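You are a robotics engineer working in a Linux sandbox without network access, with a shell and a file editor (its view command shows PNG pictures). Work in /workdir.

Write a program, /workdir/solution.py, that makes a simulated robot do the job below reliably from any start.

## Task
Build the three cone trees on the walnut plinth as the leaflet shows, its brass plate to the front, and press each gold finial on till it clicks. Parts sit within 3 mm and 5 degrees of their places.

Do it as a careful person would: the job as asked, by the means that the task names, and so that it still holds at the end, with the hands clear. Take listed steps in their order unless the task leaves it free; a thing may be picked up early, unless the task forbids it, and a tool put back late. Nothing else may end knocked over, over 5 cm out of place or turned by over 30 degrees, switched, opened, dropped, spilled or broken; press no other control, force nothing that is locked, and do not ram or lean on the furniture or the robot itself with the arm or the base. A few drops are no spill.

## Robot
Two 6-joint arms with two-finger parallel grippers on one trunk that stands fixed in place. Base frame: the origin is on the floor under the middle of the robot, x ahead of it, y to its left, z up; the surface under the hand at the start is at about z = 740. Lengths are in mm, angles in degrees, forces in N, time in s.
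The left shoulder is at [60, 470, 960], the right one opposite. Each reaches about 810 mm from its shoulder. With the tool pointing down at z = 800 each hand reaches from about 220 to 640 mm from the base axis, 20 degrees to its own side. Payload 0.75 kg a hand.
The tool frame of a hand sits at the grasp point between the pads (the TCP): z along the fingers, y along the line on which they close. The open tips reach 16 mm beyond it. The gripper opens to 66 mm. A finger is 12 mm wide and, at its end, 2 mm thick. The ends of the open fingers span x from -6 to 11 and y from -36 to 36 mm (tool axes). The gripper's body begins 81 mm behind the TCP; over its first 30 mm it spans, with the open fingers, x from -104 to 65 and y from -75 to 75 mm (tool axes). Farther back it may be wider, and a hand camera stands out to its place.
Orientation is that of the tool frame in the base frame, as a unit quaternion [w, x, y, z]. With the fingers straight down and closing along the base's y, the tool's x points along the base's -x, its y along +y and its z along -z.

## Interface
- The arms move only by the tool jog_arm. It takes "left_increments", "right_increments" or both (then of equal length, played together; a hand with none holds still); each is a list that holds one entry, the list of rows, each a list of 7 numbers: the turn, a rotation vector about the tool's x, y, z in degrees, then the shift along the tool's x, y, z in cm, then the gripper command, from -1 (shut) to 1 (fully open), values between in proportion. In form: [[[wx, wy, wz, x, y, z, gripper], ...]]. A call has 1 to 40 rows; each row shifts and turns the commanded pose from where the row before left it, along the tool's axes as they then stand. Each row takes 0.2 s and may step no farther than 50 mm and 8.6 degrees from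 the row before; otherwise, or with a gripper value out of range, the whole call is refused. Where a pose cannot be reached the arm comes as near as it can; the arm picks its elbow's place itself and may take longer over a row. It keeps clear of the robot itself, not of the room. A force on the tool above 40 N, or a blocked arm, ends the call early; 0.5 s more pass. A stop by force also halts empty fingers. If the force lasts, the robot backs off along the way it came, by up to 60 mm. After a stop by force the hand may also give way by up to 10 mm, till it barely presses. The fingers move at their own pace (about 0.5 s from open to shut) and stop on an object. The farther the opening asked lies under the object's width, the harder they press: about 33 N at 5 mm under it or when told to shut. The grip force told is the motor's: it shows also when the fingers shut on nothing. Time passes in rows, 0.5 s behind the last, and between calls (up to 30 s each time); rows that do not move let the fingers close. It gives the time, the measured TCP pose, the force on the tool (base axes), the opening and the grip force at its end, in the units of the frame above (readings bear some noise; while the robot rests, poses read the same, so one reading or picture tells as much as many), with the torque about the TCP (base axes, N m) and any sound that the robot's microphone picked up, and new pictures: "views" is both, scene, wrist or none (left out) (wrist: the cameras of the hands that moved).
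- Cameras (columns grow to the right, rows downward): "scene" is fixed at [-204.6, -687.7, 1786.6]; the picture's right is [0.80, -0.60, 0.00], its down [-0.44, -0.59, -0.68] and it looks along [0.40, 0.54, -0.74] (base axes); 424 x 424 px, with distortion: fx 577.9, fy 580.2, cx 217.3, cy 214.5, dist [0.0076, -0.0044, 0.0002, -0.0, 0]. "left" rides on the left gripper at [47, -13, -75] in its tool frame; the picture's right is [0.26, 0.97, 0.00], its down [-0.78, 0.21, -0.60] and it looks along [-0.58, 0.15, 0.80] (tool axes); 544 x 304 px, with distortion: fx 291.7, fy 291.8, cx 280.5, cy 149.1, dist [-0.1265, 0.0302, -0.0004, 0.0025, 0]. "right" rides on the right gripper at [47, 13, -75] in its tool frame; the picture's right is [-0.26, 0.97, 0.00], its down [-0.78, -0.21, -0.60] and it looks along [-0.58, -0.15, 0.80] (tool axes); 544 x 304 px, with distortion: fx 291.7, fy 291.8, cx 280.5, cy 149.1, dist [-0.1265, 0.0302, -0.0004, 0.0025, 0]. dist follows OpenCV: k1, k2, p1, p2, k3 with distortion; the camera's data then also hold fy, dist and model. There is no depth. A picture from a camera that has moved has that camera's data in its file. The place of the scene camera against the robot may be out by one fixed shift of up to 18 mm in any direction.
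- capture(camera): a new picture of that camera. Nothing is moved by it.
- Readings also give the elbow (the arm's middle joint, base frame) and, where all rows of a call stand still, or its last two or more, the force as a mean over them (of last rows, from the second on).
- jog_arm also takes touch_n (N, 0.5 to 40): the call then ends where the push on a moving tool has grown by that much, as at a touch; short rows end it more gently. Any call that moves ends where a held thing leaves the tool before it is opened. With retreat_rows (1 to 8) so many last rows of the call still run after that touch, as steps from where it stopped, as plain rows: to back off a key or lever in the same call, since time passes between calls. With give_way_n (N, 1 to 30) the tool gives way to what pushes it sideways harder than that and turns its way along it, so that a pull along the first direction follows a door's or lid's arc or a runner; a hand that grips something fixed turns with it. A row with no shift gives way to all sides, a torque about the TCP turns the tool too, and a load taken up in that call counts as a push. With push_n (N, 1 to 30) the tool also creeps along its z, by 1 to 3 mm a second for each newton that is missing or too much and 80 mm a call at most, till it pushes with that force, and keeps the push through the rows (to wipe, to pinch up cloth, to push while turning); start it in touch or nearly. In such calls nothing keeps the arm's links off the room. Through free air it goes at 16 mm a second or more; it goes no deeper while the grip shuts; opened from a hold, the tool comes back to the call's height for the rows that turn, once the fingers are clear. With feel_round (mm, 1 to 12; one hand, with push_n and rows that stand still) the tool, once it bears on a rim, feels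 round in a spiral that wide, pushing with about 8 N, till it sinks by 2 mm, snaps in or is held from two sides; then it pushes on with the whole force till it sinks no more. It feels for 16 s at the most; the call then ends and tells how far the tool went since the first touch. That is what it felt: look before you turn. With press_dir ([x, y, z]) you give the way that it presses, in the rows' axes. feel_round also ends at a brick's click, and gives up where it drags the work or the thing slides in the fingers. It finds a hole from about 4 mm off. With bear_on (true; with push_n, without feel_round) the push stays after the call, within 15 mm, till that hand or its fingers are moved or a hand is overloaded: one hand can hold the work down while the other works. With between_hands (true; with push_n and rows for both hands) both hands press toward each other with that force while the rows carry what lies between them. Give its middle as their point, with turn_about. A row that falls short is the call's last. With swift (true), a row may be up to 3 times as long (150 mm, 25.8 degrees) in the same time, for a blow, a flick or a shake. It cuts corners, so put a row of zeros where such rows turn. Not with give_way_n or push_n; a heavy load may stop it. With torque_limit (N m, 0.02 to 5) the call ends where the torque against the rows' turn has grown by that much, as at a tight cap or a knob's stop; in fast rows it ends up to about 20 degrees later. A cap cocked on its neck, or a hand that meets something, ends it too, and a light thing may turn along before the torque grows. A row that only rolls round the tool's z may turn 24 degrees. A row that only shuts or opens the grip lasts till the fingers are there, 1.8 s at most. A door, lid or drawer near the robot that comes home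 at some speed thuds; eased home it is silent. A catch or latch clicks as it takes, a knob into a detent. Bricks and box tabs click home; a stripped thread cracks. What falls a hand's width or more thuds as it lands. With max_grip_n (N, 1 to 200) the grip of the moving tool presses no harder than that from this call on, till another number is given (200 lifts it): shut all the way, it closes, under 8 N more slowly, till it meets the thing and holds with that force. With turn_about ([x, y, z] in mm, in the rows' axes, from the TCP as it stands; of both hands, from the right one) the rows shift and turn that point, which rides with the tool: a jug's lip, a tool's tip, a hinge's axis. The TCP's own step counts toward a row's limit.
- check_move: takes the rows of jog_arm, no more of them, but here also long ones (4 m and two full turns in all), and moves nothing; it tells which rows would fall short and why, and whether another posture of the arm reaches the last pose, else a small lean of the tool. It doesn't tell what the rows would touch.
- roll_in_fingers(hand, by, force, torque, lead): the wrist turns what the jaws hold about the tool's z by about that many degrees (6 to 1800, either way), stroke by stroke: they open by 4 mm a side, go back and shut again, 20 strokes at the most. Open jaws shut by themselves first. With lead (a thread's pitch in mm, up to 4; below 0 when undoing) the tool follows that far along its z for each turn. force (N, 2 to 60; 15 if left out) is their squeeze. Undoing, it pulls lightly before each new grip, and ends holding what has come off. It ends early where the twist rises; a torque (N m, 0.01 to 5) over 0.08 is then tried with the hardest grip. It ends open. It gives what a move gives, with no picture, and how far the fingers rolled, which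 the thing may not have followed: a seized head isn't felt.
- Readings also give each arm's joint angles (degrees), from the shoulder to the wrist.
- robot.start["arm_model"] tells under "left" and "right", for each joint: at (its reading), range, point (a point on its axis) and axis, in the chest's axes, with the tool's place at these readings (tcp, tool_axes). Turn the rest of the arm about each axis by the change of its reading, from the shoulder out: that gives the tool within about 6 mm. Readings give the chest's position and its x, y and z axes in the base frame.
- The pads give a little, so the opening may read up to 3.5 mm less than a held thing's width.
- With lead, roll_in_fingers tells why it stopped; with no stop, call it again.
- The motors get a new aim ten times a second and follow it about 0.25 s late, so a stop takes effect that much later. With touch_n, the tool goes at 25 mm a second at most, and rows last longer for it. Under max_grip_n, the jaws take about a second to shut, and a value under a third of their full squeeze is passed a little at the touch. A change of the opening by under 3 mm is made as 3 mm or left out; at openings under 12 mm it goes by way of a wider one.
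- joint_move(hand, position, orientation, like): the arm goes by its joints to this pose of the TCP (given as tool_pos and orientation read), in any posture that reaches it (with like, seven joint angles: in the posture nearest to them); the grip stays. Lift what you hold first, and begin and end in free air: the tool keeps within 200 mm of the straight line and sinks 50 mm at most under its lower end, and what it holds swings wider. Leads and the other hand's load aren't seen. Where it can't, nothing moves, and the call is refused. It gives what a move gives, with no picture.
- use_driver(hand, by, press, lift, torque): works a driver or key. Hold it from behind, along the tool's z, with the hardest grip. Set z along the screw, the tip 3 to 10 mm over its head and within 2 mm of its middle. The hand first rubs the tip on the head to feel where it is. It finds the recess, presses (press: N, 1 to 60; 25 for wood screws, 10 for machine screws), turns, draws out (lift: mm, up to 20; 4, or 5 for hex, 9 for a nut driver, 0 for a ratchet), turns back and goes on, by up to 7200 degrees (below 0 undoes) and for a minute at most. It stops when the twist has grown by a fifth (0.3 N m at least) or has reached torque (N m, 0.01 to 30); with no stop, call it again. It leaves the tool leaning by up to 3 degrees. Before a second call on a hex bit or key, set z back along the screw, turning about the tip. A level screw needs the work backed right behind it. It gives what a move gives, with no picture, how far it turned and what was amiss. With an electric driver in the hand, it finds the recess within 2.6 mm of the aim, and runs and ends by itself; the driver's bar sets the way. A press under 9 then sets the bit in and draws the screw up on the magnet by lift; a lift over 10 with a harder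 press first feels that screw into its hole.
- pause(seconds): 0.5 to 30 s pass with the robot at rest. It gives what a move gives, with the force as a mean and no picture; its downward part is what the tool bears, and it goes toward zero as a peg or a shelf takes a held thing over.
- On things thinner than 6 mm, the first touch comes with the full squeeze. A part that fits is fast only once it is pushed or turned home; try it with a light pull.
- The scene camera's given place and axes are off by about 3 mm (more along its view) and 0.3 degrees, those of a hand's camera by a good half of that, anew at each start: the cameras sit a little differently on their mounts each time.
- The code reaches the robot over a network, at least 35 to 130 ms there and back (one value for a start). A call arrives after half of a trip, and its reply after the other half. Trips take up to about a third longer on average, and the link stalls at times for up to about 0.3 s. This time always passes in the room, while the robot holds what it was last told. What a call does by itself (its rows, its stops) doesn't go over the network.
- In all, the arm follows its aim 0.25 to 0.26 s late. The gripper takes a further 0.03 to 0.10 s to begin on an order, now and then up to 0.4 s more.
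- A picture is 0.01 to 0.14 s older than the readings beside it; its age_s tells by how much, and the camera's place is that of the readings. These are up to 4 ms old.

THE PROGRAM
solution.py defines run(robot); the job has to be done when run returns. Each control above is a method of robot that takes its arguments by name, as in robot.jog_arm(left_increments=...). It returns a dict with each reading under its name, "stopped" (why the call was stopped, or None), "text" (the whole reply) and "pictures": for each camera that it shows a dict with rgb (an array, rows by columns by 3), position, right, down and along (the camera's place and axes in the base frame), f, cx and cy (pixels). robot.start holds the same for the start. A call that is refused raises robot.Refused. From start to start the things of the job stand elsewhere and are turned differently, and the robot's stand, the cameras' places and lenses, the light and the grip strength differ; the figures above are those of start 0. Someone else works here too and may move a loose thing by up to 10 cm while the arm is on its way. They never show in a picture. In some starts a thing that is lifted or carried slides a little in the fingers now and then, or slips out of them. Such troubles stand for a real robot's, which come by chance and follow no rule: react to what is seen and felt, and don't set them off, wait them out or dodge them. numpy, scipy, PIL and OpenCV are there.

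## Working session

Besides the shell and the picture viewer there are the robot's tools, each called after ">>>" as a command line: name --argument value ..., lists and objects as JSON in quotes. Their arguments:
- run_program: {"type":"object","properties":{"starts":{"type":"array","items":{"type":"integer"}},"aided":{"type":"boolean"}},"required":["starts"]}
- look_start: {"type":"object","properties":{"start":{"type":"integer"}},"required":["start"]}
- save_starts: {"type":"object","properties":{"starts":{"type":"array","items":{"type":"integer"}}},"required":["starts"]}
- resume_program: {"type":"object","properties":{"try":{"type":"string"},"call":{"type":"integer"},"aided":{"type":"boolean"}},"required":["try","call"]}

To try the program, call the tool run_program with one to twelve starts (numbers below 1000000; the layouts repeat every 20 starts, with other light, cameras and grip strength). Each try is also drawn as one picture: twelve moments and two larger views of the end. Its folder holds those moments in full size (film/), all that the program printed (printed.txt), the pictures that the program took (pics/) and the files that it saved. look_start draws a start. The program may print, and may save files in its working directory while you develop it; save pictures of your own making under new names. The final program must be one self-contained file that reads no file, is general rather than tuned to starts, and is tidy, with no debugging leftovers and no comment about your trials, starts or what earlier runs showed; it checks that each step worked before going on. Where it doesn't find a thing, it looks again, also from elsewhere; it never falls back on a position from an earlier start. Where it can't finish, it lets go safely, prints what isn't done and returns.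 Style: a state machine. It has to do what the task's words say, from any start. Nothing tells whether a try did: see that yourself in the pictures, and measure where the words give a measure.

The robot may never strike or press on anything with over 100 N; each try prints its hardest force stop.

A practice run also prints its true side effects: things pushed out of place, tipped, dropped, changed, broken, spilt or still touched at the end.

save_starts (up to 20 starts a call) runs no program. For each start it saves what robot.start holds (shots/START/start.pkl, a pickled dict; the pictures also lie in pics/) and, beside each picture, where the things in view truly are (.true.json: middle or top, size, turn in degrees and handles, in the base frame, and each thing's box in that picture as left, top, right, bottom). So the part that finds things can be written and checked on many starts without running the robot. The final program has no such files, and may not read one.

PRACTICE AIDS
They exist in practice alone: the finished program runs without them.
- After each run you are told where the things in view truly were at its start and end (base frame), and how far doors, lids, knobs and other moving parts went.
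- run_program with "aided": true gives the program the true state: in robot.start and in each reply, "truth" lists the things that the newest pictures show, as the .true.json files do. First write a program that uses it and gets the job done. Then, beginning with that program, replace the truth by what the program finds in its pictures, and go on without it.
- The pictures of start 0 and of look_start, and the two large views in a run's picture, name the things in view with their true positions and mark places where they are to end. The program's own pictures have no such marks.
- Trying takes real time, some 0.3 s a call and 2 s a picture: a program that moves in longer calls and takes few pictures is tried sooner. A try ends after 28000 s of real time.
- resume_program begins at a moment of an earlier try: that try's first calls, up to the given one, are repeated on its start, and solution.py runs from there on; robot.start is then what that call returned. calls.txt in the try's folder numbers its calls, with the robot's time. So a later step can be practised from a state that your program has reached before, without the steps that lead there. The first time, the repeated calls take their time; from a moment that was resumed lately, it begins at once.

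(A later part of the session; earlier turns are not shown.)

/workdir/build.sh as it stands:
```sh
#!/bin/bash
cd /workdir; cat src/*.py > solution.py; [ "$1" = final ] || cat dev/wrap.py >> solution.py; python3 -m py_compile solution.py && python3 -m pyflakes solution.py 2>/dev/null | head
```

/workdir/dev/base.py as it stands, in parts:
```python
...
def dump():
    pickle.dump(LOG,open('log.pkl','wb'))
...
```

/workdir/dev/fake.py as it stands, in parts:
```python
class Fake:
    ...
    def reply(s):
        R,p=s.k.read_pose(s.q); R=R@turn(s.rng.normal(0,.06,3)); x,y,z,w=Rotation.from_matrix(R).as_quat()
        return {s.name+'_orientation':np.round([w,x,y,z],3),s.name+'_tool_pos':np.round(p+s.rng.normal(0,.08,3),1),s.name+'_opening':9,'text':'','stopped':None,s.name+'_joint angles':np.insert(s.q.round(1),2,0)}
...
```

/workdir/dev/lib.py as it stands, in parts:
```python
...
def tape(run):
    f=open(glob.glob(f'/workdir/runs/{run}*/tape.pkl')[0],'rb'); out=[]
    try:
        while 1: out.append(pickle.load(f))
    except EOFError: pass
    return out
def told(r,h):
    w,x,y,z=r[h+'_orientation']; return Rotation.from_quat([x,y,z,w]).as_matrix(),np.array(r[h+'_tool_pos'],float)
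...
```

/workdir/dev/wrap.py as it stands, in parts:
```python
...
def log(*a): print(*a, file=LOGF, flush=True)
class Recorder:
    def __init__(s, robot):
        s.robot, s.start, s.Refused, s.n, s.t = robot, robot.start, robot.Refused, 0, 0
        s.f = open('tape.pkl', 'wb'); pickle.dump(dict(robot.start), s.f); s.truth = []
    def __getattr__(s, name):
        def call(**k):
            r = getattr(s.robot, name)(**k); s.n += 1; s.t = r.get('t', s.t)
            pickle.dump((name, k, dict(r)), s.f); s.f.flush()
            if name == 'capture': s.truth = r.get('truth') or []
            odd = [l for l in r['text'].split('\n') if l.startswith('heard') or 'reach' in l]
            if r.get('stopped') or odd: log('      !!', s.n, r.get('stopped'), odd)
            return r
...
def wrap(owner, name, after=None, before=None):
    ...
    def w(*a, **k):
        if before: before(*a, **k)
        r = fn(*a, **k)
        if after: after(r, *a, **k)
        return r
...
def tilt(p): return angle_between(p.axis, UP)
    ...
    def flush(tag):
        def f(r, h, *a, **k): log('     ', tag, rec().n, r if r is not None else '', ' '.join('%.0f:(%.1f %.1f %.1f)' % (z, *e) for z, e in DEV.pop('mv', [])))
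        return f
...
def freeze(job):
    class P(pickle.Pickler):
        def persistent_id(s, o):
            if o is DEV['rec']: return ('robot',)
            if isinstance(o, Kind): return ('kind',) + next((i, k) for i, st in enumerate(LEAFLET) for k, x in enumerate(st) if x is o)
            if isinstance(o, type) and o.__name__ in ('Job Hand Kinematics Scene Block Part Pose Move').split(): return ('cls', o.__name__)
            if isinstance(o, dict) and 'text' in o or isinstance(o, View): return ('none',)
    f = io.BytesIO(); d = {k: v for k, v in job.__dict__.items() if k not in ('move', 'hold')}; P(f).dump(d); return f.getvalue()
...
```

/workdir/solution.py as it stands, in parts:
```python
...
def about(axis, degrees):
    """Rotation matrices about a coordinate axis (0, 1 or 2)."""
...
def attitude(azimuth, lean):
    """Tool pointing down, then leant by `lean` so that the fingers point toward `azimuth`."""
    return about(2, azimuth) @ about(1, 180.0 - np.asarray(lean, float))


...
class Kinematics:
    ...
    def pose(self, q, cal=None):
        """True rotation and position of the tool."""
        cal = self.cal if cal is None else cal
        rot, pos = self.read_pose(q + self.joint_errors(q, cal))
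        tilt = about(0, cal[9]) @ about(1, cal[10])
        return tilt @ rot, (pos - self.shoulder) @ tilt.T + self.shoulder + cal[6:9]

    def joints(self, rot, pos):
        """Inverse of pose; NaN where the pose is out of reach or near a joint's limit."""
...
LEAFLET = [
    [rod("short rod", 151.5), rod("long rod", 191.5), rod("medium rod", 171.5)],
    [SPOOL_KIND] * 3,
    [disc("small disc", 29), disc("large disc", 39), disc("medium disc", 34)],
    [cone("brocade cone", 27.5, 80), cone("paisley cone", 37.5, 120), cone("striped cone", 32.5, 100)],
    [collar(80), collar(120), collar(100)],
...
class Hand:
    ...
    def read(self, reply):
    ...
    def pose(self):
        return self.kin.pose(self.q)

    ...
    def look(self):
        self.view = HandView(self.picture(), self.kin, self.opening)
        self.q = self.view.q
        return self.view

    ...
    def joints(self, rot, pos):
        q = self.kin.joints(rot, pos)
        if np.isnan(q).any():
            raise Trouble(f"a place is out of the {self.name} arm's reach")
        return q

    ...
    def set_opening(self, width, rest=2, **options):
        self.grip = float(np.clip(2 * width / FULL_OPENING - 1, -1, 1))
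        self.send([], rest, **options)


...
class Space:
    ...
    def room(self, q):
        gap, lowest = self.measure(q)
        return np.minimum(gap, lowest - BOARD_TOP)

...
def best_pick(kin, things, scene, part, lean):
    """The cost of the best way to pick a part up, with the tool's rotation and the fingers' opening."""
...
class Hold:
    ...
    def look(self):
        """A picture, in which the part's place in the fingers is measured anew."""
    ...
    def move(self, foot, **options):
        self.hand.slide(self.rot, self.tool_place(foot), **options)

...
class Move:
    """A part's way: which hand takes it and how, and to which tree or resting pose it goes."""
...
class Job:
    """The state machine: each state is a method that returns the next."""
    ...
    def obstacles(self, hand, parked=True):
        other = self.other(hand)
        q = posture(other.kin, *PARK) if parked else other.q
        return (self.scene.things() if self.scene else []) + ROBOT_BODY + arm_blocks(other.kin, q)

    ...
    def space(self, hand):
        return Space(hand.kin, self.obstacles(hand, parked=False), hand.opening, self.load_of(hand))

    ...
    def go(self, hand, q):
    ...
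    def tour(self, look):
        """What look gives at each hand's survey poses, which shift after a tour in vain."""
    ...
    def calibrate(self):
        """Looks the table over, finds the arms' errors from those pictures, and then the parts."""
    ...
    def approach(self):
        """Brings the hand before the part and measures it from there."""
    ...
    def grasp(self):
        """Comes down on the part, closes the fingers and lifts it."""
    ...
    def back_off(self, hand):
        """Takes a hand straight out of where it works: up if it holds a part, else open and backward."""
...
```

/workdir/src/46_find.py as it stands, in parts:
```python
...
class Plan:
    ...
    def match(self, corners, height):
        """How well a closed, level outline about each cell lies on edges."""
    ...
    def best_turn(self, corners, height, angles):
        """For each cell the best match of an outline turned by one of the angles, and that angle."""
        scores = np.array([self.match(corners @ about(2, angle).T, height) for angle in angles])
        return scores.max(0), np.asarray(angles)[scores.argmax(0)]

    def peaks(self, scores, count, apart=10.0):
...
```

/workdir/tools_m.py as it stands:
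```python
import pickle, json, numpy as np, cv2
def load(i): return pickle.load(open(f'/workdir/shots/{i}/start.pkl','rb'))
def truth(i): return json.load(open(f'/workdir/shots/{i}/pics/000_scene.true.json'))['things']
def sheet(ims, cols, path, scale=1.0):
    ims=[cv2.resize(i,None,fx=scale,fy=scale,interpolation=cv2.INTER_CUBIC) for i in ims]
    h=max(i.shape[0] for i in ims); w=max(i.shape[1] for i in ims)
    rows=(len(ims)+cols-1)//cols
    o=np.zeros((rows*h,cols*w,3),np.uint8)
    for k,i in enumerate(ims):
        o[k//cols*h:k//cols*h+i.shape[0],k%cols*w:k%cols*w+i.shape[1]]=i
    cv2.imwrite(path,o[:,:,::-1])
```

```bash
cd /workdir && find runs -name "*.pkl" -size +2M | xargs ls -la; cat dev/lib.py; cat dev/rp.py; ls shots | head -30; nproc; free -g
```

```text
-rw-r--r-- 1 agent agent 10389044 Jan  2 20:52 runs/003_start0/log.pkl
-rw-r--r-- 1 agent agent 28145175 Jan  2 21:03 runs/004_start0/log.pkl
-rw-r--r-- 1 agent agent 28145185 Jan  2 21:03 runs/004_start13/log.pkl
-rw-r--r-- 1 agent agent 28145030 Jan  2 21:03 runs/004_start6/log.pkl
-rw-r--r-- 1 agent agent  9384076 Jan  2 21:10 runs/005_start0/log.pkl
-rw-r--r-- 1 agent agent 10977586 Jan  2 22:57 runs/017_start21/out.pkl
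-rw-r--r-- 1 agent agent 10977589 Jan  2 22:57 runs/017_start23/out.pkl
-rw-r--r-- 1 agent agent 10977610 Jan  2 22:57 runs/017_start27/out.pkl
-rw-r--r-- 1 agent agent 10977589 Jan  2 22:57 runs/017_start28/out.pkl
-rw-r--r-- 1 agent agent 10977589 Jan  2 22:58 runs/017_start29/out.pkl
-rw-r--r-- 1 agent agent 10977589 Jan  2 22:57 runs/017_start33/out.pkl
-rw-r--r-- 1 agent agent 10977586 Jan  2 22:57 runs/017_start35/out.pkl
-rw-r--r-- 1 agent agent 10977589 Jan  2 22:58 runs/017_start38/out.pkl
-rw-r--r-- 1 agent agent 15314092 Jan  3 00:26 runs/018_start23/tape.pkl
-rw-r--r-- 1 agent agent 29426903 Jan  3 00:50 runs/021_start23/tape.pkl
-rw-r--r-- 1 agent agent 33631345 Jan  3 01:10 runs/022_start23/tape.pkl
-rw-r--r-- 1 agent agent 39997592 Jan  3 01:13 runs/022_start27/tape.pkl
import pickle,glob,sys,time
sys.path.insert(0,'/workdir'); sys.path.insert(0,'/workdir/dev')
for f in sorted(glob.glob('/workdir/src/*.py')): exec(compile(open(f).read(),f,'exec'))
from tools_m import sheet
np.set_printoptions(precision=2,suppress=True,linewidth=170)
STARTS=(21,23,27,28,29,33,35,38)
def survey(st): return pickle.load(open(f'/workdir/runs/017_start{st}/out.pkl','rb'))
def truths(L):
    T=[]
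    for h,r in L:
        for t in r['truth']:
            if not any(t['name']==u['name'] and np.linalg.norm(np.subtract(t['centre'],u['centre']))<5 for u in T): T.append(t)
    return T
def crop(V,P,half,pts,out=460,gain=True,cols=None):
    c=V.project(np.array(P,float)); s=V.focal[0]/((np.array(P)-V.eye)@V.rot)[2]; w=half*s; z=out/(2*w)
    M=np.array([[z,0,out/2-z*c[0]],[0,z,out/2-z*c[1]]]); im=cv2.warpAffine(V.rgb,M,(out,out),flags=cv2.INTER_CUBIC)
    if gain: im=np.clip((im/max(np.percentile(im,97),1))**.8*235,0,255).astype('u1')
    for k,p in enumerate(V.project(pts) if len(pts) else []):
        u=M@[*p,1]
        if abs(u).max()<5000: cv2.circle(im,(int(u[0]*8),int(u[1]*8)),8,(0,255,255) if cols is None else cols[k],-1,cv2.LINE_AA,3)
    return im
def nominal_mounts():
    from tools_m import load
    out={}
    for h in ('left','right'):
        Rs=[];ps=[]
        for i in range(20):
            s=load(i); w,x,y,z=s[h+'_orientation']; R=Rotation.from_quat([x,y,z,w]).as_matrix(); V=View(s['pictures'][h]); Rs.append(R.T@V.rot); ps.append(R.T@(V.eye-s[h+'_tool_pos']))
        out[h]=(Rotation.from_matrix(Rs).mean().as_matrix(),np.mean(ps,0))
    return out
import os
if not os.path.exists('/workdir/tmp/mounts.pkl'): pickle.dump(nominal_mounts(),open('/workdir/tmp/mounts.pkl','wb'))
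MOUNTS=pickle.load(open('/workdir/tmp/mounts.pkl','rb'))
def survey_views(st,cal=None):
    L=survey(st); K={h:Kinematics(1 if h=='right' else -1) for h in MOUNTS}
    for h in K:
        K[h].mount=MOUNTS[h]
        if cal is not None: K[h].cal=cal[h]
    return [HandView(r['pictures'][h],K[h],66) for h,r in L],K,truths(L)
def tape(run):
    f=open(glob.glob(f'/workdir/runs/{run}*/tape.pkl')[0],'rb'); out=[]
    try:
        while 1: out.append(pickle.load(f))
    except EOFError: pass
    return out
def told(r,h):
    w,x,y,z=r[h+'_orientation']; return Rotation.from_quat([x,y,z,w]).as_matrix(),np.array(r[h+'_tool_pos'],float)
def cmd_track(T,h):
    k=Kinematics(1 if h=='right' else -1); R,p=told(T[0],h); out=[]
    for n,(name,a,r) in enumerate(T[1:],1):
        if name=='jog_arm' and h+'_increments' in a:
            for row in a[h+'_increments'][0]:
                p=p+R@np.array(row[3:6])*10; R=R@turn(row[:3])
            out.append((n,k.read_joints(R,p),k.read_joints(*told(r,h)),len(a[h+'_increments'][0]),r))
    return out
def jac(k,q):
    R,p=k.read_pose(q); Rs,ps=k.read_pose(q+1e-3*np.eye(6))
    return np.vstack([(ps-p).T/1000,np.radians(turn_of(Rs@R.T)).T])/np.radians(1e-3)
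def torques(r,h):
    k=Kinematics(1 if h=='right' else -1); q=k.read_joints(*told(r,h))
    return -jac(k,q).T@np.r_[r[h+'_force'],r[h+'_torque']]
exec(open('/workdir/dev/lib.py').read())
import io
def thaw(path):
    class U(pickle.Unpickler):
        def persistent_load(s, p):
            return {'robot': lambda: None, 'kind': lambda: LEAFLET[p[1]][p[2]], 'cls': lambda: globals()[p[1]], 'none': lambda: None}[p[0]]()
    return U(open(path,'rb')).load()
def state(run,n=None):
    fs=sorted(glob.glob(f'/workdir/runs/{run}*/state_*.pkl'),key=lambda f:int(f.split('_')[-1][:-4]))
    fs=[f for f in fs if n is None or int(f.split('_')[-1][:-4])<=n] or fs[:1]
    return thaw(fs[-1])
def hview(T,S,n):
    name,a,r=T[n]; h=a['camera']; kin=S['hands'][h=='right'].kin
    return HandView(r['pictures'][h],kin,next(x[2][h+'_opening'] for x in T[n:0:-1] if h+'_opening' in x[2]))
def kind_of(name): return next(k for st in LEAFLET for k in st if k.name.startswith(name))
def overlay(V,shape,pose,half=None,out=460,edges=True):
    pts=visible_edges(V,shape,pose,5)[0] if edges else []
    return crop(V,pose.at(shape.height/2),half or max(shape.radius,shape.height/2)*1.3,pts,out)
def save(ims,cols,path='/workdir/tmp/a.png'):
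    h=max(i.shape[0] for i in ims); w=max(i.shape[1] for i in ims); rows=(len(ims)+cols-1)//cols
    S=np.zeros((rows*h,cols*w,3),'u1')
    for k,i in enumerate(ims): S[k//cols*h:k//cols*h+i.shape[0],k%cols*w:k%cols*w+i.shape[1]]=i
    cv2.imwrite(path,S[...,::-1])
_T={}
def tape_of(run):
    if run not in _T:
        if len(_T)>1: _T.pop(next(iter(_T)))
        _T[run]=tape(run)
    return _T[run]
def fits(run):
    f=open(glob.glob(f'/workdir/runs/{run}*/fits.pkl')[0],'rb'); out=[]
    try:
        while 1: out.append(dict(pickle.load(f),run=run))
    except EOFError: pass
    return out
def fviews(F):
    T=tape_of(F['run']); out=[]
    for n,rot,eye,screens,tool in F['views']:
        name,a,r=T[n]; V=View(r['pictures'][a['camera']]); V.rot,V.eye,V.tool=rot,eye,tool
        V.screens=[(a,b,[Solid(x) for x in c]) for a,b,c in screens]; out.append(V)
    return out
def shape_of(name): return globals()[name] if name.isupper() else kind_of(name).shape
def samples(key):
    F=pickle.load(open(f'/workdir/tmp/s_{key}.pkl','rb'))
    for f in F:
        f['V']=[]
        for (n,rot,eye,screens,tool),pic in zip(f['views'],f['pics']):
            V=View(pic); V.rot,V.eye,V.tool=rot,eye,tool; V.screens=[(a,b,[Solid(x) for x in c]) for a,b,c in screens]; f['V'].append(V)
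    return F
0
1
10
11
12
13
14
15
16
17
18
19
2
3
4
5
6
7
8
9
2
               total        used        free      shared  buff/cache   available
Mem:               3           0           3           0           0           3
Swap:              0           0           0
```

```bash
cd /workdir && cat src/42_holes.py src/44_calibrate.py; cat dev/sumlog.py; cat runs/024_start43/printed.txt
```

```text
# ----------------------------------------------------------------------------- holes

RING = heading(np.arange(0, 360, 11.25))
HOLE_RADIUS = 5.4


def trace_hole(view, uv, area):
    """Fits a level circle's outline to a dark spot; gives its middle and its radius per mm of range."""
    spot = view.eye + view.rays(uv)[0]
    spokes = view.project(view.eye + 300 * (spot - view.eye) + RING) - uv
    gain = np.sqrt(area / np.pi / abs(np.linalg.det(spokes[[0, 8]])))
    steps = np.linspace(0.4, 1.6, 25)
    basis = np.column_stack([np.ones(len(RING)), RING[:, :2]])
    for _ in range(3):
        levels = sample(view.grey, uv + gain * steps[:, None] * spokes[:, None])
        rise = np.maximum(np.diff(levels, axis=1), 0) ** 3 + 1e-9
        edge = rise @ (steps[1:] + steps[:-1]) / 2 / rise.sum(1)
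        fit = np.linalg.lstsq(basis, edge, rcond=None)[0]
        uv, gain = uv + gain * fit[1:] @ spokes[[0, 8]], gain * fit[0]
    dark, light = levels[:, :4].mean(), np.percentile(levels[:, 14:].max(1), 15)
    if np.std(edge - basis @ fit) > 0.085 or dark > 0.45 * light:
        return None
    return uv, gain / 300


def dark_holes(view):
    """Pixels and angular radii of the round, dark, upward holes in a picture."""
    around = cv2.morphologyEx(view.grey, cv2.MORPH_CLOSE, cv2.getStructuringElement(cv2.MORPH_ELLIPSE, (25, 25)))
    holes = []
    for share in (0.15, 0.3, 0.45):
        _, _, stats, centres = cv2.connectedComponentsWithStats((view.grey < share * around - 0.001).astype(np.uint8), 4)
        for (_, _, width, height, area), uv in zip(stats, centres):
            if not (10 < area < 450 and area > 0.55 * width * height and max(width, height) < 2.2 * min(width, height)):
                continue
            if not view.inside(uv, max(width, height)) or view.rays(uv)[0, 2] > -0.5:
                continue
            if any(np.linalg.norm(uv - known) < 4 for known, _ in holes):
                continue
            hole = trace_hole(view, uv, area)
            if hole is not None:
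                holes.append(hole)
    return holes


# ----------------------------------------------------------------------------- calibration

PLINTH_TOP = 774.0
HOLE_PITCH = 105.0
HOLE_LEVELS = np.array([766.0, PLINTH_TOP, 780.0, 826.0, 846.0, 866.0])


class Trouble(Exception):
    """A step did not work."""


class Calibration:
    """Finds the arms' errors from holes that show in several pictures (bundle adjustment)."""

    def __init__(self, views):
        self.views = views
        self.kins = list(dict.fromkeys(view.kin for view in views))
        found = [(i, uv, size) for i, view in enumerate(views) for uv, size in dark_holes(view)]
        self.owner = np.array([i for i, _, _ in found], int)
        self.size = np.array([size for _, _, size in found])
        self.local = np.array([views[i].rays(uv)[0] @ views[i].rot for i, uv, _ in found]).reshape(-1, 3)
        self.arm = np.array([self.kins.index(views[i].kin) for i in self.owner], int)
        self.q = np.array([views[i].q for i in self.owner]).reshape(-1, 6)

    def sight_lines(self, cals):
        rots, eyes = np.zeros((len(self.q), 3, 3)), np.zeros((len(self.q), 3))
        for arm, (kin, cal) in enumerate(zip(self.kins, cals)):
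            mine = self.arm == arm
            rots[mine], eyes[mine] = kin.camera(self.q[mine], cal)
        return rots, eyes, (rots @ self.local[..., None])[..., 0]

    def rough_wrist(self, arm):
        """Tries wrist errors on a grid and keeps those under which the most holes coincide."""
        kin, mine = self.kins[arm], self.arm == arm
        apart = self.owner[mine][:, None] != self.owner[mine]
        best = -1.0
        for wrist in itertools.product(np.arange(-9, 9.1, 1.5), np.arange(-6, 6.1, 1.5), np.arange(-9, 9.1, 3)):
            cal = CAL_START.copy()
            cal[3:6] = wrist
            rots, eyes = kin.camera(self.q[mine], cal)
            rays = (rots @ self.local[mine][..., None])[..., 0]
            spots = eyes + rays * ((PLINTH_TOP - eyes[:, 2]) / rays[:, 2])[:, None]
            score = (np.exp(-((spots[:, None] - spots) ** 2).sum(-1) / (2 * 9.0 ** 2)) * apart).sum()
            if score > best:
                best, kin.cal = score, cal

    def gather(self, use, levels, within):
        """Groups sightings into holes: a list of (place, sighting numbers)."""
        _, eyes, rays = self.sight_lines([kin.cal for kin in self.kins])
        ranges = (np.array(levels)[:, None] - eyes[:, 2]) / rays[:, 2]
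        places = (eyes + ranges[..., None] * rays)[:, use].reshape(-1, 3)
        towards = places[:, None] - eyes
        radius = np.linalg.norm(towards, axis=-1) * self.size
        miss = np.linalg.norm(np.cross(towards, rays), axis=-1)
        near = np.exp(-0.5 * (miss / within) ** 2) * (miss < 2 * within) * (np.abs(radius - HOLE_RADIUS) < 1.2) * use
        holes = []
        while len(places):
            best = near.sum(1).argmax()
            members = np.flatnonzero(near[best])
            if len(members) < 3:
                break
            holes.append((places[best], members))
            near[:, members] = 0
        return holes

    def adjust(self, holes, firmness):
        """Fits the arms' errors and the holes' places; firmness is each height's spread."""
        members = np.concatenate([members for _, members in holes])
        which = np.repeat(np.arange(len(holes)), [len(members) for _, members in holes])
        guess = np.array([place for place, _ in holes])
        count = len(CAL_START) * len(self.kins)

        def misses(x):
            cals, places = x[:count].reshape(len(self.kins), -1), x[count:].reshape(-1, 3)
            rots, eyes, _ = self.sight_lines(cals)
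            seen = unit(((places[which] - eyes[members])[:, None] @ rots[members])[:, 0])
            sights = (seen - self.local[members]).ravel() / 0.0008
            heights = (places[:, 2] - guess[:, 2]) / firmness
            doubtful = np.concatenate([sights, heights])
            return np.concatenate([np.sign(doubtful) * np.sqrt(4 * np.log1p(doubtful ** 2 / 4)),
                                   ((cals - CAL_START) / CAL_SPREAD).ravel()])

        start = np.concatenate([kin.cal for kin in self.kins] + [guess.ravel()])
        x = least_squares(misses, start, x_scale="jac", max_nfev=40, ftol=1e-4).x
        for kin, cal in zip(self.kins, x[:count].reshape(len(self.kins), -1)):
            kin.cal = cal
        return [(place, members) for place, (_, members) in zip(x[count:].reshape(-1, 3), holes)]

    def solve(self):
        """Calibrates both arms; returns the holes' places, the plinth's three first."""
        rows, others = [], []
        for arm in range(len(self.kins)):
            self.rough_wrist(arm)
            for within in (8.0, 4.0):
                holes = self.gather(self.arm == arm, [PLINTH_TOP], within)
                if len(holes) < 3:
                    raise Trouble("too few holes were seen")
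                holes = self.adjust(holes, 8.0)
            row = plinth_row([place for place, _ in holes])
            rows.append([holes[i] for i in row])
            others += [hole for i, hole in enumerate(holes) if i not in row]
        plinth = [(np.mean([place for place, _ in same], 0) * [1, 1, 0] + PLINTH_TOP * UP,
                   np.concatenate([members for _, members in same])) for same in zip(*rows)]
        self.adjust(plinth + others, np.array([0.1] * 3 + [20.0] * len(others)))
        for within, firmness in ((1.5, 2.0), (0.7, 0.3)):
            holes = self.adjust(self.gather(self.arm >= 0, HOLE_LEVELS, within), firmness)
        for view in self.views:
            view.place()
        places = [place for place, _ in holes]
        row = plinth_row(places)
        return [places[i] for i in row] + [place for i, place in enumerate(places) if i not in row]


def plinth_row(places):
    """Numbers of the three holes that lie as the plinth's do, from right to left."""
    def misfit(row):
        a, b, c = (places[i] for i in row)
        return np.linalg.norm(a + c - 2 * b) + abs(np.linalg.norm(c - a) - 2 * HOLE_PITCH) / 2 + abs(c[2] - a[2])

    order = sorted((i for i, place in enumerate(places) if abs(place[2] - PLINTH_TOP) < 20), key=lambda i: places[i][1])
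    row = min(itertools.combinations(order, 3), key=misfit, default=None)
    if row is None or misfit(row) > 10:
        raise Trouble("the plinth was not found")
    return list(row)
import sys,re,glob
for f in sorted(glob.glob(f'/workdir/runs/{sys.argv[1]}*/log.txt')):
    out=[]
    for l in open(f):
        m=re.match(r'   == (\w)\w+ (.*?) \[.*tilt (\d+) -> (\w+) .*lean (\d+)',l)
        if m: out.append(f' {m[2].split()[-1][:3]}{m[4][0]}{m[1]}{m[5]}'+('~' if int(m[3])>3 else '')+':')
        m=re.match(r'      sink \d+ (True|False)',l)
        if m: out.append('.' if m[1]=='True' else 'x')
        m=re.match(r'   TROUBLE (\d+) (.*)',l)
        if m: out.append('{'+(m[1]+' '+m[2].replace('the ','')[:26] if 'refused' not in m[2] else 'R')+'}')
        if 'snap' in l and '!!' in l: out.append('*')
        if 'thud' in l and '!!' in l: out.append('(thud)')
    print(f.split('/')[-2],re.sub(r'(\{R\})+','{R}',re.sub(r'(\{\d+ (a \w+ was not found)\})(\{\d+ \2\})+',r'\1+',''.join(out))))
trouble: the right arm stopped early: stopped in row 32 (right hand): the held thing left the tool; the commanded pose is now the measured one
trouble: a cone was not found
trouble: a cone was not found
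trouble: a cone was not found
trouble: a cone was not found
trouble: a cone was not found
trouble: a cone was not found
trouble: a cone was not found
trouble: a cone was not found
trouble: a cone was not found
trouble: a cone was not found
trouble: a cone was not found
trouble: a cone was not found
trouble: a cone was not found
trouble: a cone was not found
trouble: a cone was not found
trouble: a cone was not found
not done: the right tree lacks collar, finial
not done: the middle tree lacks collar, finial
not done: the left tree lacks striped cone, collar, finial
built [4, 4, 3] calls 1356 cpu 164 MB 392
```

```bash
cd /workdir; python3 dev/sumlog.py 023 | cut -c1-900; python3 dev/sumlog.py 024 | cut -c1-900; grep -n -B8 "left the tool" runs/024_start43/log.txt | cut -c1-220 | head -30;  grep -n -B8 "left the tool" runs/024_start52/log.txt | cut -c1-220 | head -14
```

```text
023_start41  rod1r35:... rod2r35:... rod0r35:..x spo0r35:.... spo2r35:.... spoNr10:{R} spoNr10:{R}.. spo1l45:.... dis2r35:.... dis1l45:.... disNl10:.x dis0r35:{498 fingers missed small disc} dis0r35:...x con1r25:.. con2r25:.. con0r10:.. col1l35:{721 left arm stopped early: st} col2l25:.. col1l35:.x{838 collar is not in its place} fin0r10:.{925 finial did not click}{R}
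023_start42  rod1l35:x..x rod2r35:... rod0r35:..x spo2l35:.... spo0r35:.... spo1l35:{287 no room to put spool in it}{290 no room to put spool in it}{339 no room to put spool in it}.. spo1l35:{R}.x..x dis1l35:...x dis2l35:.... disNl10:.x dis0r35:...x con1r25:{R}.x con0r10:.. con2r35:.. col1l35:{R}
023_start44  rod1l35:... rod0l35:{R}... rod2l35:... spo0r35:...x spo2l35:.... spo1r35:{271 no room to put spool in it}{274 no room to put spool in it}{323 no room to put spool in it}.. spo1r35:...x dis1l35:.... dis0l35:.xx..x dis2l35:.... con1r35:.. con0r10:.. con2r45:{R}x{640 striped cone did not go al}.x col1l25:{R}.. col0l25:.. col2l35:.x{823 a finial was not found} fin1r25:x.* fin0r10:.* fin2r45~:{R}{1010 tree was not seen}.. fin2r45:{1024 finial is no longer where } fin2r45:x.(thud){1121 right arm stopped early: s}{R}
023_start45  rod2r35:... rod0l35:{R}... rod1l35:{R} rod1l35:... spo0l35:x..x{254 spool did not go all way d}{R}.. spo0l35:.... spo2l35:.... spo1r35:...x{469 a disc was not found} dis1l35:.... dis0l35:...x dis2l35:.... con1r35:.. con0r10:{R}(thud){712 right arm stopped early: s}{761 a cone was not found}+
023_start47  rod0l35:... rod1l35:x.x rod2l35:..x spo2l35~:.x... spo1l45~:.... spo0l35:{R}.x... dis1l35:.... dis0l35:...x dis2l35:...x con0l35:.. con1r35:.. con2l35:.. col0l25:.x col2l25~:.x{661 collar is not in its place}{710 a collar was not found}+
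023_start49  rod0l35:... rod1l35:... rod2l35:... spo2l35:.... spo0l35:.... spo1l45:.... dis0l35:...x dis1l35:{R} dis1l35:{R}.... dis2l35:{R} dis2l35:.... con0l35:.. con1r45:.x con2l45:.. col2l25:..{685 collar is not in its place}{734 a collar was not found}+
024_start43  rod1l35:... rod2r45:..x rod0r45:... spo2l35:.... spo1l35:.... spo0l45:.... dis1l35:.... dis2l35:.xxx..x dis0l45:.xx..x con1r35:.x con0r10:.x con2r45:(thud){617 right arm stopped early: s}{666 a cone was not found}+
024_start48  rod1l35:... rod0l35:... rod2r35:... spo2r35:.... spo0r35:.... spoNl10:.. spo1l35:.x..x dis1l35:...x dis0l35:.xx..x dis2l35:...x con1r25:.x con0r10:.. con2r35:.x col1l35~:.x col2l35:.x col0l25:.x fin2r45~:.. fin2l10:*{788 left arm stopped early: st} fin0r10:..{861 finial has slid in fingers}{872 finial has slid in fingers}.. fin0r10:* fin1r35:.. fin1r11:(thud)(thud){1002 tree was not seen} fin1r11:{1055 tree was not seen} fin1r11:{1108 tree was not seen} fin1r11:{1161 tree was not seen} fin1r10:{1214 tree was not seen} fin1r10:{1267 tree was not seen} fin1r10:{1320 tree was not seen} fin1r10:{1373 tree was not seen} fin1r10:{1426 tree was not seen} fin1r10:{1479 tree was not seen} fin1r10:{1532 tree was not seen} fin1r10:{1585 tree was not seen} fin1r10:{1638 tree was not seen} fin1r10:{1691 tree was not seen}
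024_start50  rod1l35:... rod0l35:... rod2l35:... spo0r35:.... spo1r35:...x{259 no spool can be reached}{306 no spool can be reached} spoNr35:.. spo2l35:.... dis1l35:.... dis0l35:.... dis2l35:.xx... con1r35:{592 paisley cone is no longer } con1r35:.x con0r10:.x con2r45:.x col2l25:.x col0l35:.x col1l35:.x fin1r25:.. fin1l17:{924 finial did not click} fin1l10:*{990 left arm stopped early: st} fin0r10:.. fin0r10:*{1085 right arm stopped early: s} fin2r45:.. fin2l11:*{1182 left arm stopped early: st} fin2l11:{1265 left arm stopped early: st} fin2l11:{1343 left arm stopped early: st} fin2l11:{1429 finial did not click} fin2l10:{1494 left arm stopped early: st} fin2l11:{1576 left arm stopped early: st} fin2l10:{1658 left arm stopped early: st} fin2l11:{1740 left arm stopped early: st} fin2l11:{1822 left arm stopped early: st} fin2l10:{1904 left arm stopped early: st} fin2l11:{1986 left arm stop
024_start51  rod0l35:..x rod1l35:... rod2l35:x... spo2l35:.... spo0l35:.... spo1r35:.... dis1l35:.... dis0l35:...x dis2l35:.xx... con0l35:.x con1r35:.x con2l35:.x col0l25~:.x col2l25:.x{678 collar is not on its tree} col2l35:x{760 collar did not go all way }x{790 collar did not go all way }x{865 collar did not go all way }.x col2l25:x{932 collar did not go all way }x{963 collar did not go all way }x{1039 collar did not go all way }{1047 no spot to put collar down}{1048 no spot to put collar down}{1049 no spot to put collar down}{1050 no spot to put collar down}{1051 no spot to put collar down}{1052 no spot to put collar down}{1053 no spot to put collar down}{1054 no spot to put collar down}{1055 no spot to put collar down}{1056 no spot to put collar down}{1057 no spot to put collar down}{1058 no spot to put collar down}{1059 no spot to put collar down}{1060 no spot to put collar down}
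024_start52  rod1l35:... rod0l35:... rod2r35:... spo2r35:.x... spoNr10:.. spo1l45:.... spoNl10:.. spo0l35:.... dis1l35:.xxxxxxx{450 large disc did not go on}.... dis0l35:.xx..x dis2l35:.... con1r25:.x con0r10:.. con2r35:(thud){712 right arm stopped early: s}{761 a cone was not found}+
024_start56  rod2r35:... rod0l35:..x rod1l35:..x spo0r35:...x spo1r35:...x spo2l35:.... dis1l35:...x dis0l35:...x dis2l35:.... con1r35:.x con0r10:.x con0l35:.x con2r45:.x col1l25:.x col0l35:.x col2l35:.x fin0r10:.. fin0r10:*{803 right arm stopped early: s} fin0r10:{884 right arm stopped early: s} fin0r10:{952 finial did not click} fin0r11:{1033 right arm stopped early: s} fin0r12:{1114 right arm stopped early: s} fin0r13:{1195 right arm stopped early: s} fin0r13:{1276 right arm stopped early: s} fin0r10:{1352 right arm stopped early: s} fin0r10:{1438 finial did not click} fin0r10:{1506 finial did not click} fin0r11:{1573 finial did not click} fin0r11:{1640 finial did not click} fin0r10:{1722 right arm stopped early: s} fin0r10:{1789 finial did not click} fin0r12:{1865 right arm stopped early: s} fin0r11:{1932 finial did not click}
272-[606 t728 c29] approach
273-      go right 2 [ 48.7  40.2  75.6 -37.3  90.8 123.9] miss [-1.3  2.2 -0.1]
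274-   fit approach d [ 0.5 -1.4  0.3] foot [ 461.9 -265.1  745.9] tilt 0.2 sup 0.77 T[455.0, -265.0, 796.0] 0
275-[609 t735 c29] grasp
276-   grip [2.7 0.  8.1] lean 44.6 open 30.3 y off 0.1
277-[615 t744 c29] carry
278-   held 616 [2.6 0.3 8.1] lean 44.3 side 0.1 sup 0.71 open 30.3 mid [ 462.  -265.5  843.1] T[456.0, -265.0, 843.0] 0
279-[616 t744 c29] mate
280:      !! 617 stopped in row 32 (right hand): the held thing left the tool; the commanded pose is now the measured one ['heard: thud']
281:   TROUBLE 617 the right arm stopped early: stopped in row 32 (right hand): the held thing left the tool; the commanded pose is now the measured one
326-[701 t850 c35] approach
327-      go right 2 [ 59.8  16.1 111.5 -37.   67.6 124.8] miss [1.7 3.9 0.8]
328-   fit approach d [ 1.8 -0.8  0.2] foot [ 353.9 -263.9  746.1] tilt 0.1 sup 0.85 T[355.0, -265.0, 796.0] 0
329-[704 t856 c35] grasp
330-   grip [3.1 0.  7.6] lean 35.0 open 31.5 y off 0.7
331-[710 t865 c35] carry
332-   held 711 [2.6 0.4 7.3] lean 34.9 side -0.6 sup 0.88 open 31.5 mid [ 354.  -263.8  840.8] T[355.0, -265.0, 840.0] 0
333-[711 t865 c35] mate
334:      !! 712 stopped in row 20 (right hand): the held thing left the tool; the commanded pose is now the measured one ['heard: thud']
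335:   TROUBLE 712 the right arm stopped early: stopped in row 20 (right hand): the held thing left the tool; the commanded pose is now the measured one
```

```bash
cd /workdir && python3 - <<'E'
import re
p='src/46_find.py'; s=open(p).read()
old='''        scores = np.array([self.match(corners @ about(2, angle).T, height) for angle in angles])
        return scores.max(0), np.asarray(angles)[scores.argmax(0)]
'''
new='''        best, turns = -np.inf, 0.0
        for angle in angles:
            scores = self.match(corners @ about(2, angle).T, height)
            best, turns = np.maximum(best, scores), np.where(scores > best, angle, turns)
        return best, turns
'''
assert old in s; open(p,'w').write(s.replace(old,new))
p='dev/wrap.py'; s=open(p).read()
s=s.replace("s.f = open('tape.pkl', 'wb')","s.f = open('tape0000.pkl', 'wb')")
s=s.replace("            pickle.dump((name, k, dict(r)), s.f); s.f.flush()\n","            if s.f.tell() > 33e6: s.f = open('tape%04d.pkl' % s.n, 'wb')\n            pickle.dump((name, k, dict(r)), s.f); s.f.flush()\n")
open(p,'w').write(s)
p='dev/lib.py'; s=open(p).read()
old=s[s.index('def tape(run):'):s.index('def told(')]
new='''def tape(run):
    out=[]
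    for p in sorted(glob.glob(glob.glob(f'/workdir/runs/{run}*')[0]+'/tape*.pkl')):
        f=open(p,'rb')
        try:
            while 1: out.append(pickle.load(f))
        except EOFError: pass
    return out
'''
open(p,'w').write(s.replace(old,new))
E
cat > dev/expA.py <<'E'
def real_run(robot):
    job = Job(robot)
    job.calibrate()
    open('state_%d.pkl' % robot.n, 'wb').write(freeze(job))
    for st in LEAFLET:
        for k in st: k.force = 200
    rng = np.random.default_rng(int(abs(robot.start['left_tool_pos'][0]) * 10))
    for role in ('cone', 'collar', 'disc', 'spool', 'rod', 'finial', 'collar', 'disc', 'cone'):
        try:
            parts = [p for p in job.scene.loose if p.kind.role == role]
            ways = [(best_pick(h.kin, job.obstacles(h), job.scene, p, lean), h, p) for h in job.hands for p in parts for lean in (35, 25)]
            (cost, rot, opening), hand, part = min(ways, key=lambda w: w[0][0])
            if cost > 50: continue
            log('==', hand.name, part.kind.name)
            job.move = Move(hand, part, rot, opening)
            job.approach(); job.grasp(); job.hold.look()
            log('   force', hand.reply[hand.name + '_grasp_force'], hand.opening)
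            n = 0
            for _ in range(400):
                az, lean, x, y, z = rng.uniform((-20, 10, 280, -330, 860), (90, 60, 480, 60, 960))
                rot = attitude(hand.kin.side * az, lean)
                q = hand.kin.joints(rot, np.array([x, hand.kin.side * y, z]) - rot @ job.hold.load.pose.foot)
                if np.isnan(q).any() or job.space(hand).room(q[None])[0] < 25: continue
                job.go(hand, q); job.hold.look(); n += 1
                if n >= (3 if role in ('cone', 'collar') else 1): break
            log('   DROP', job.hold.pose().foot, tilt(job.hold.pose()))
            hand.set_opening(66, rest=5); job.hold = None
        except Trouble as t:
            try:
                job.hold = None; job.back_off(job.move.hand)
            except Trouble: pass
    job.vain_tours = 0
    log('TOUR', robot.n)
    job.tour(job.look)
    log('TOUR end', robot.n)
    robot.capture(camera='scene')
E
./build.sh && cat dev/expA.py >> solution.py
```

```text
(no output)
```

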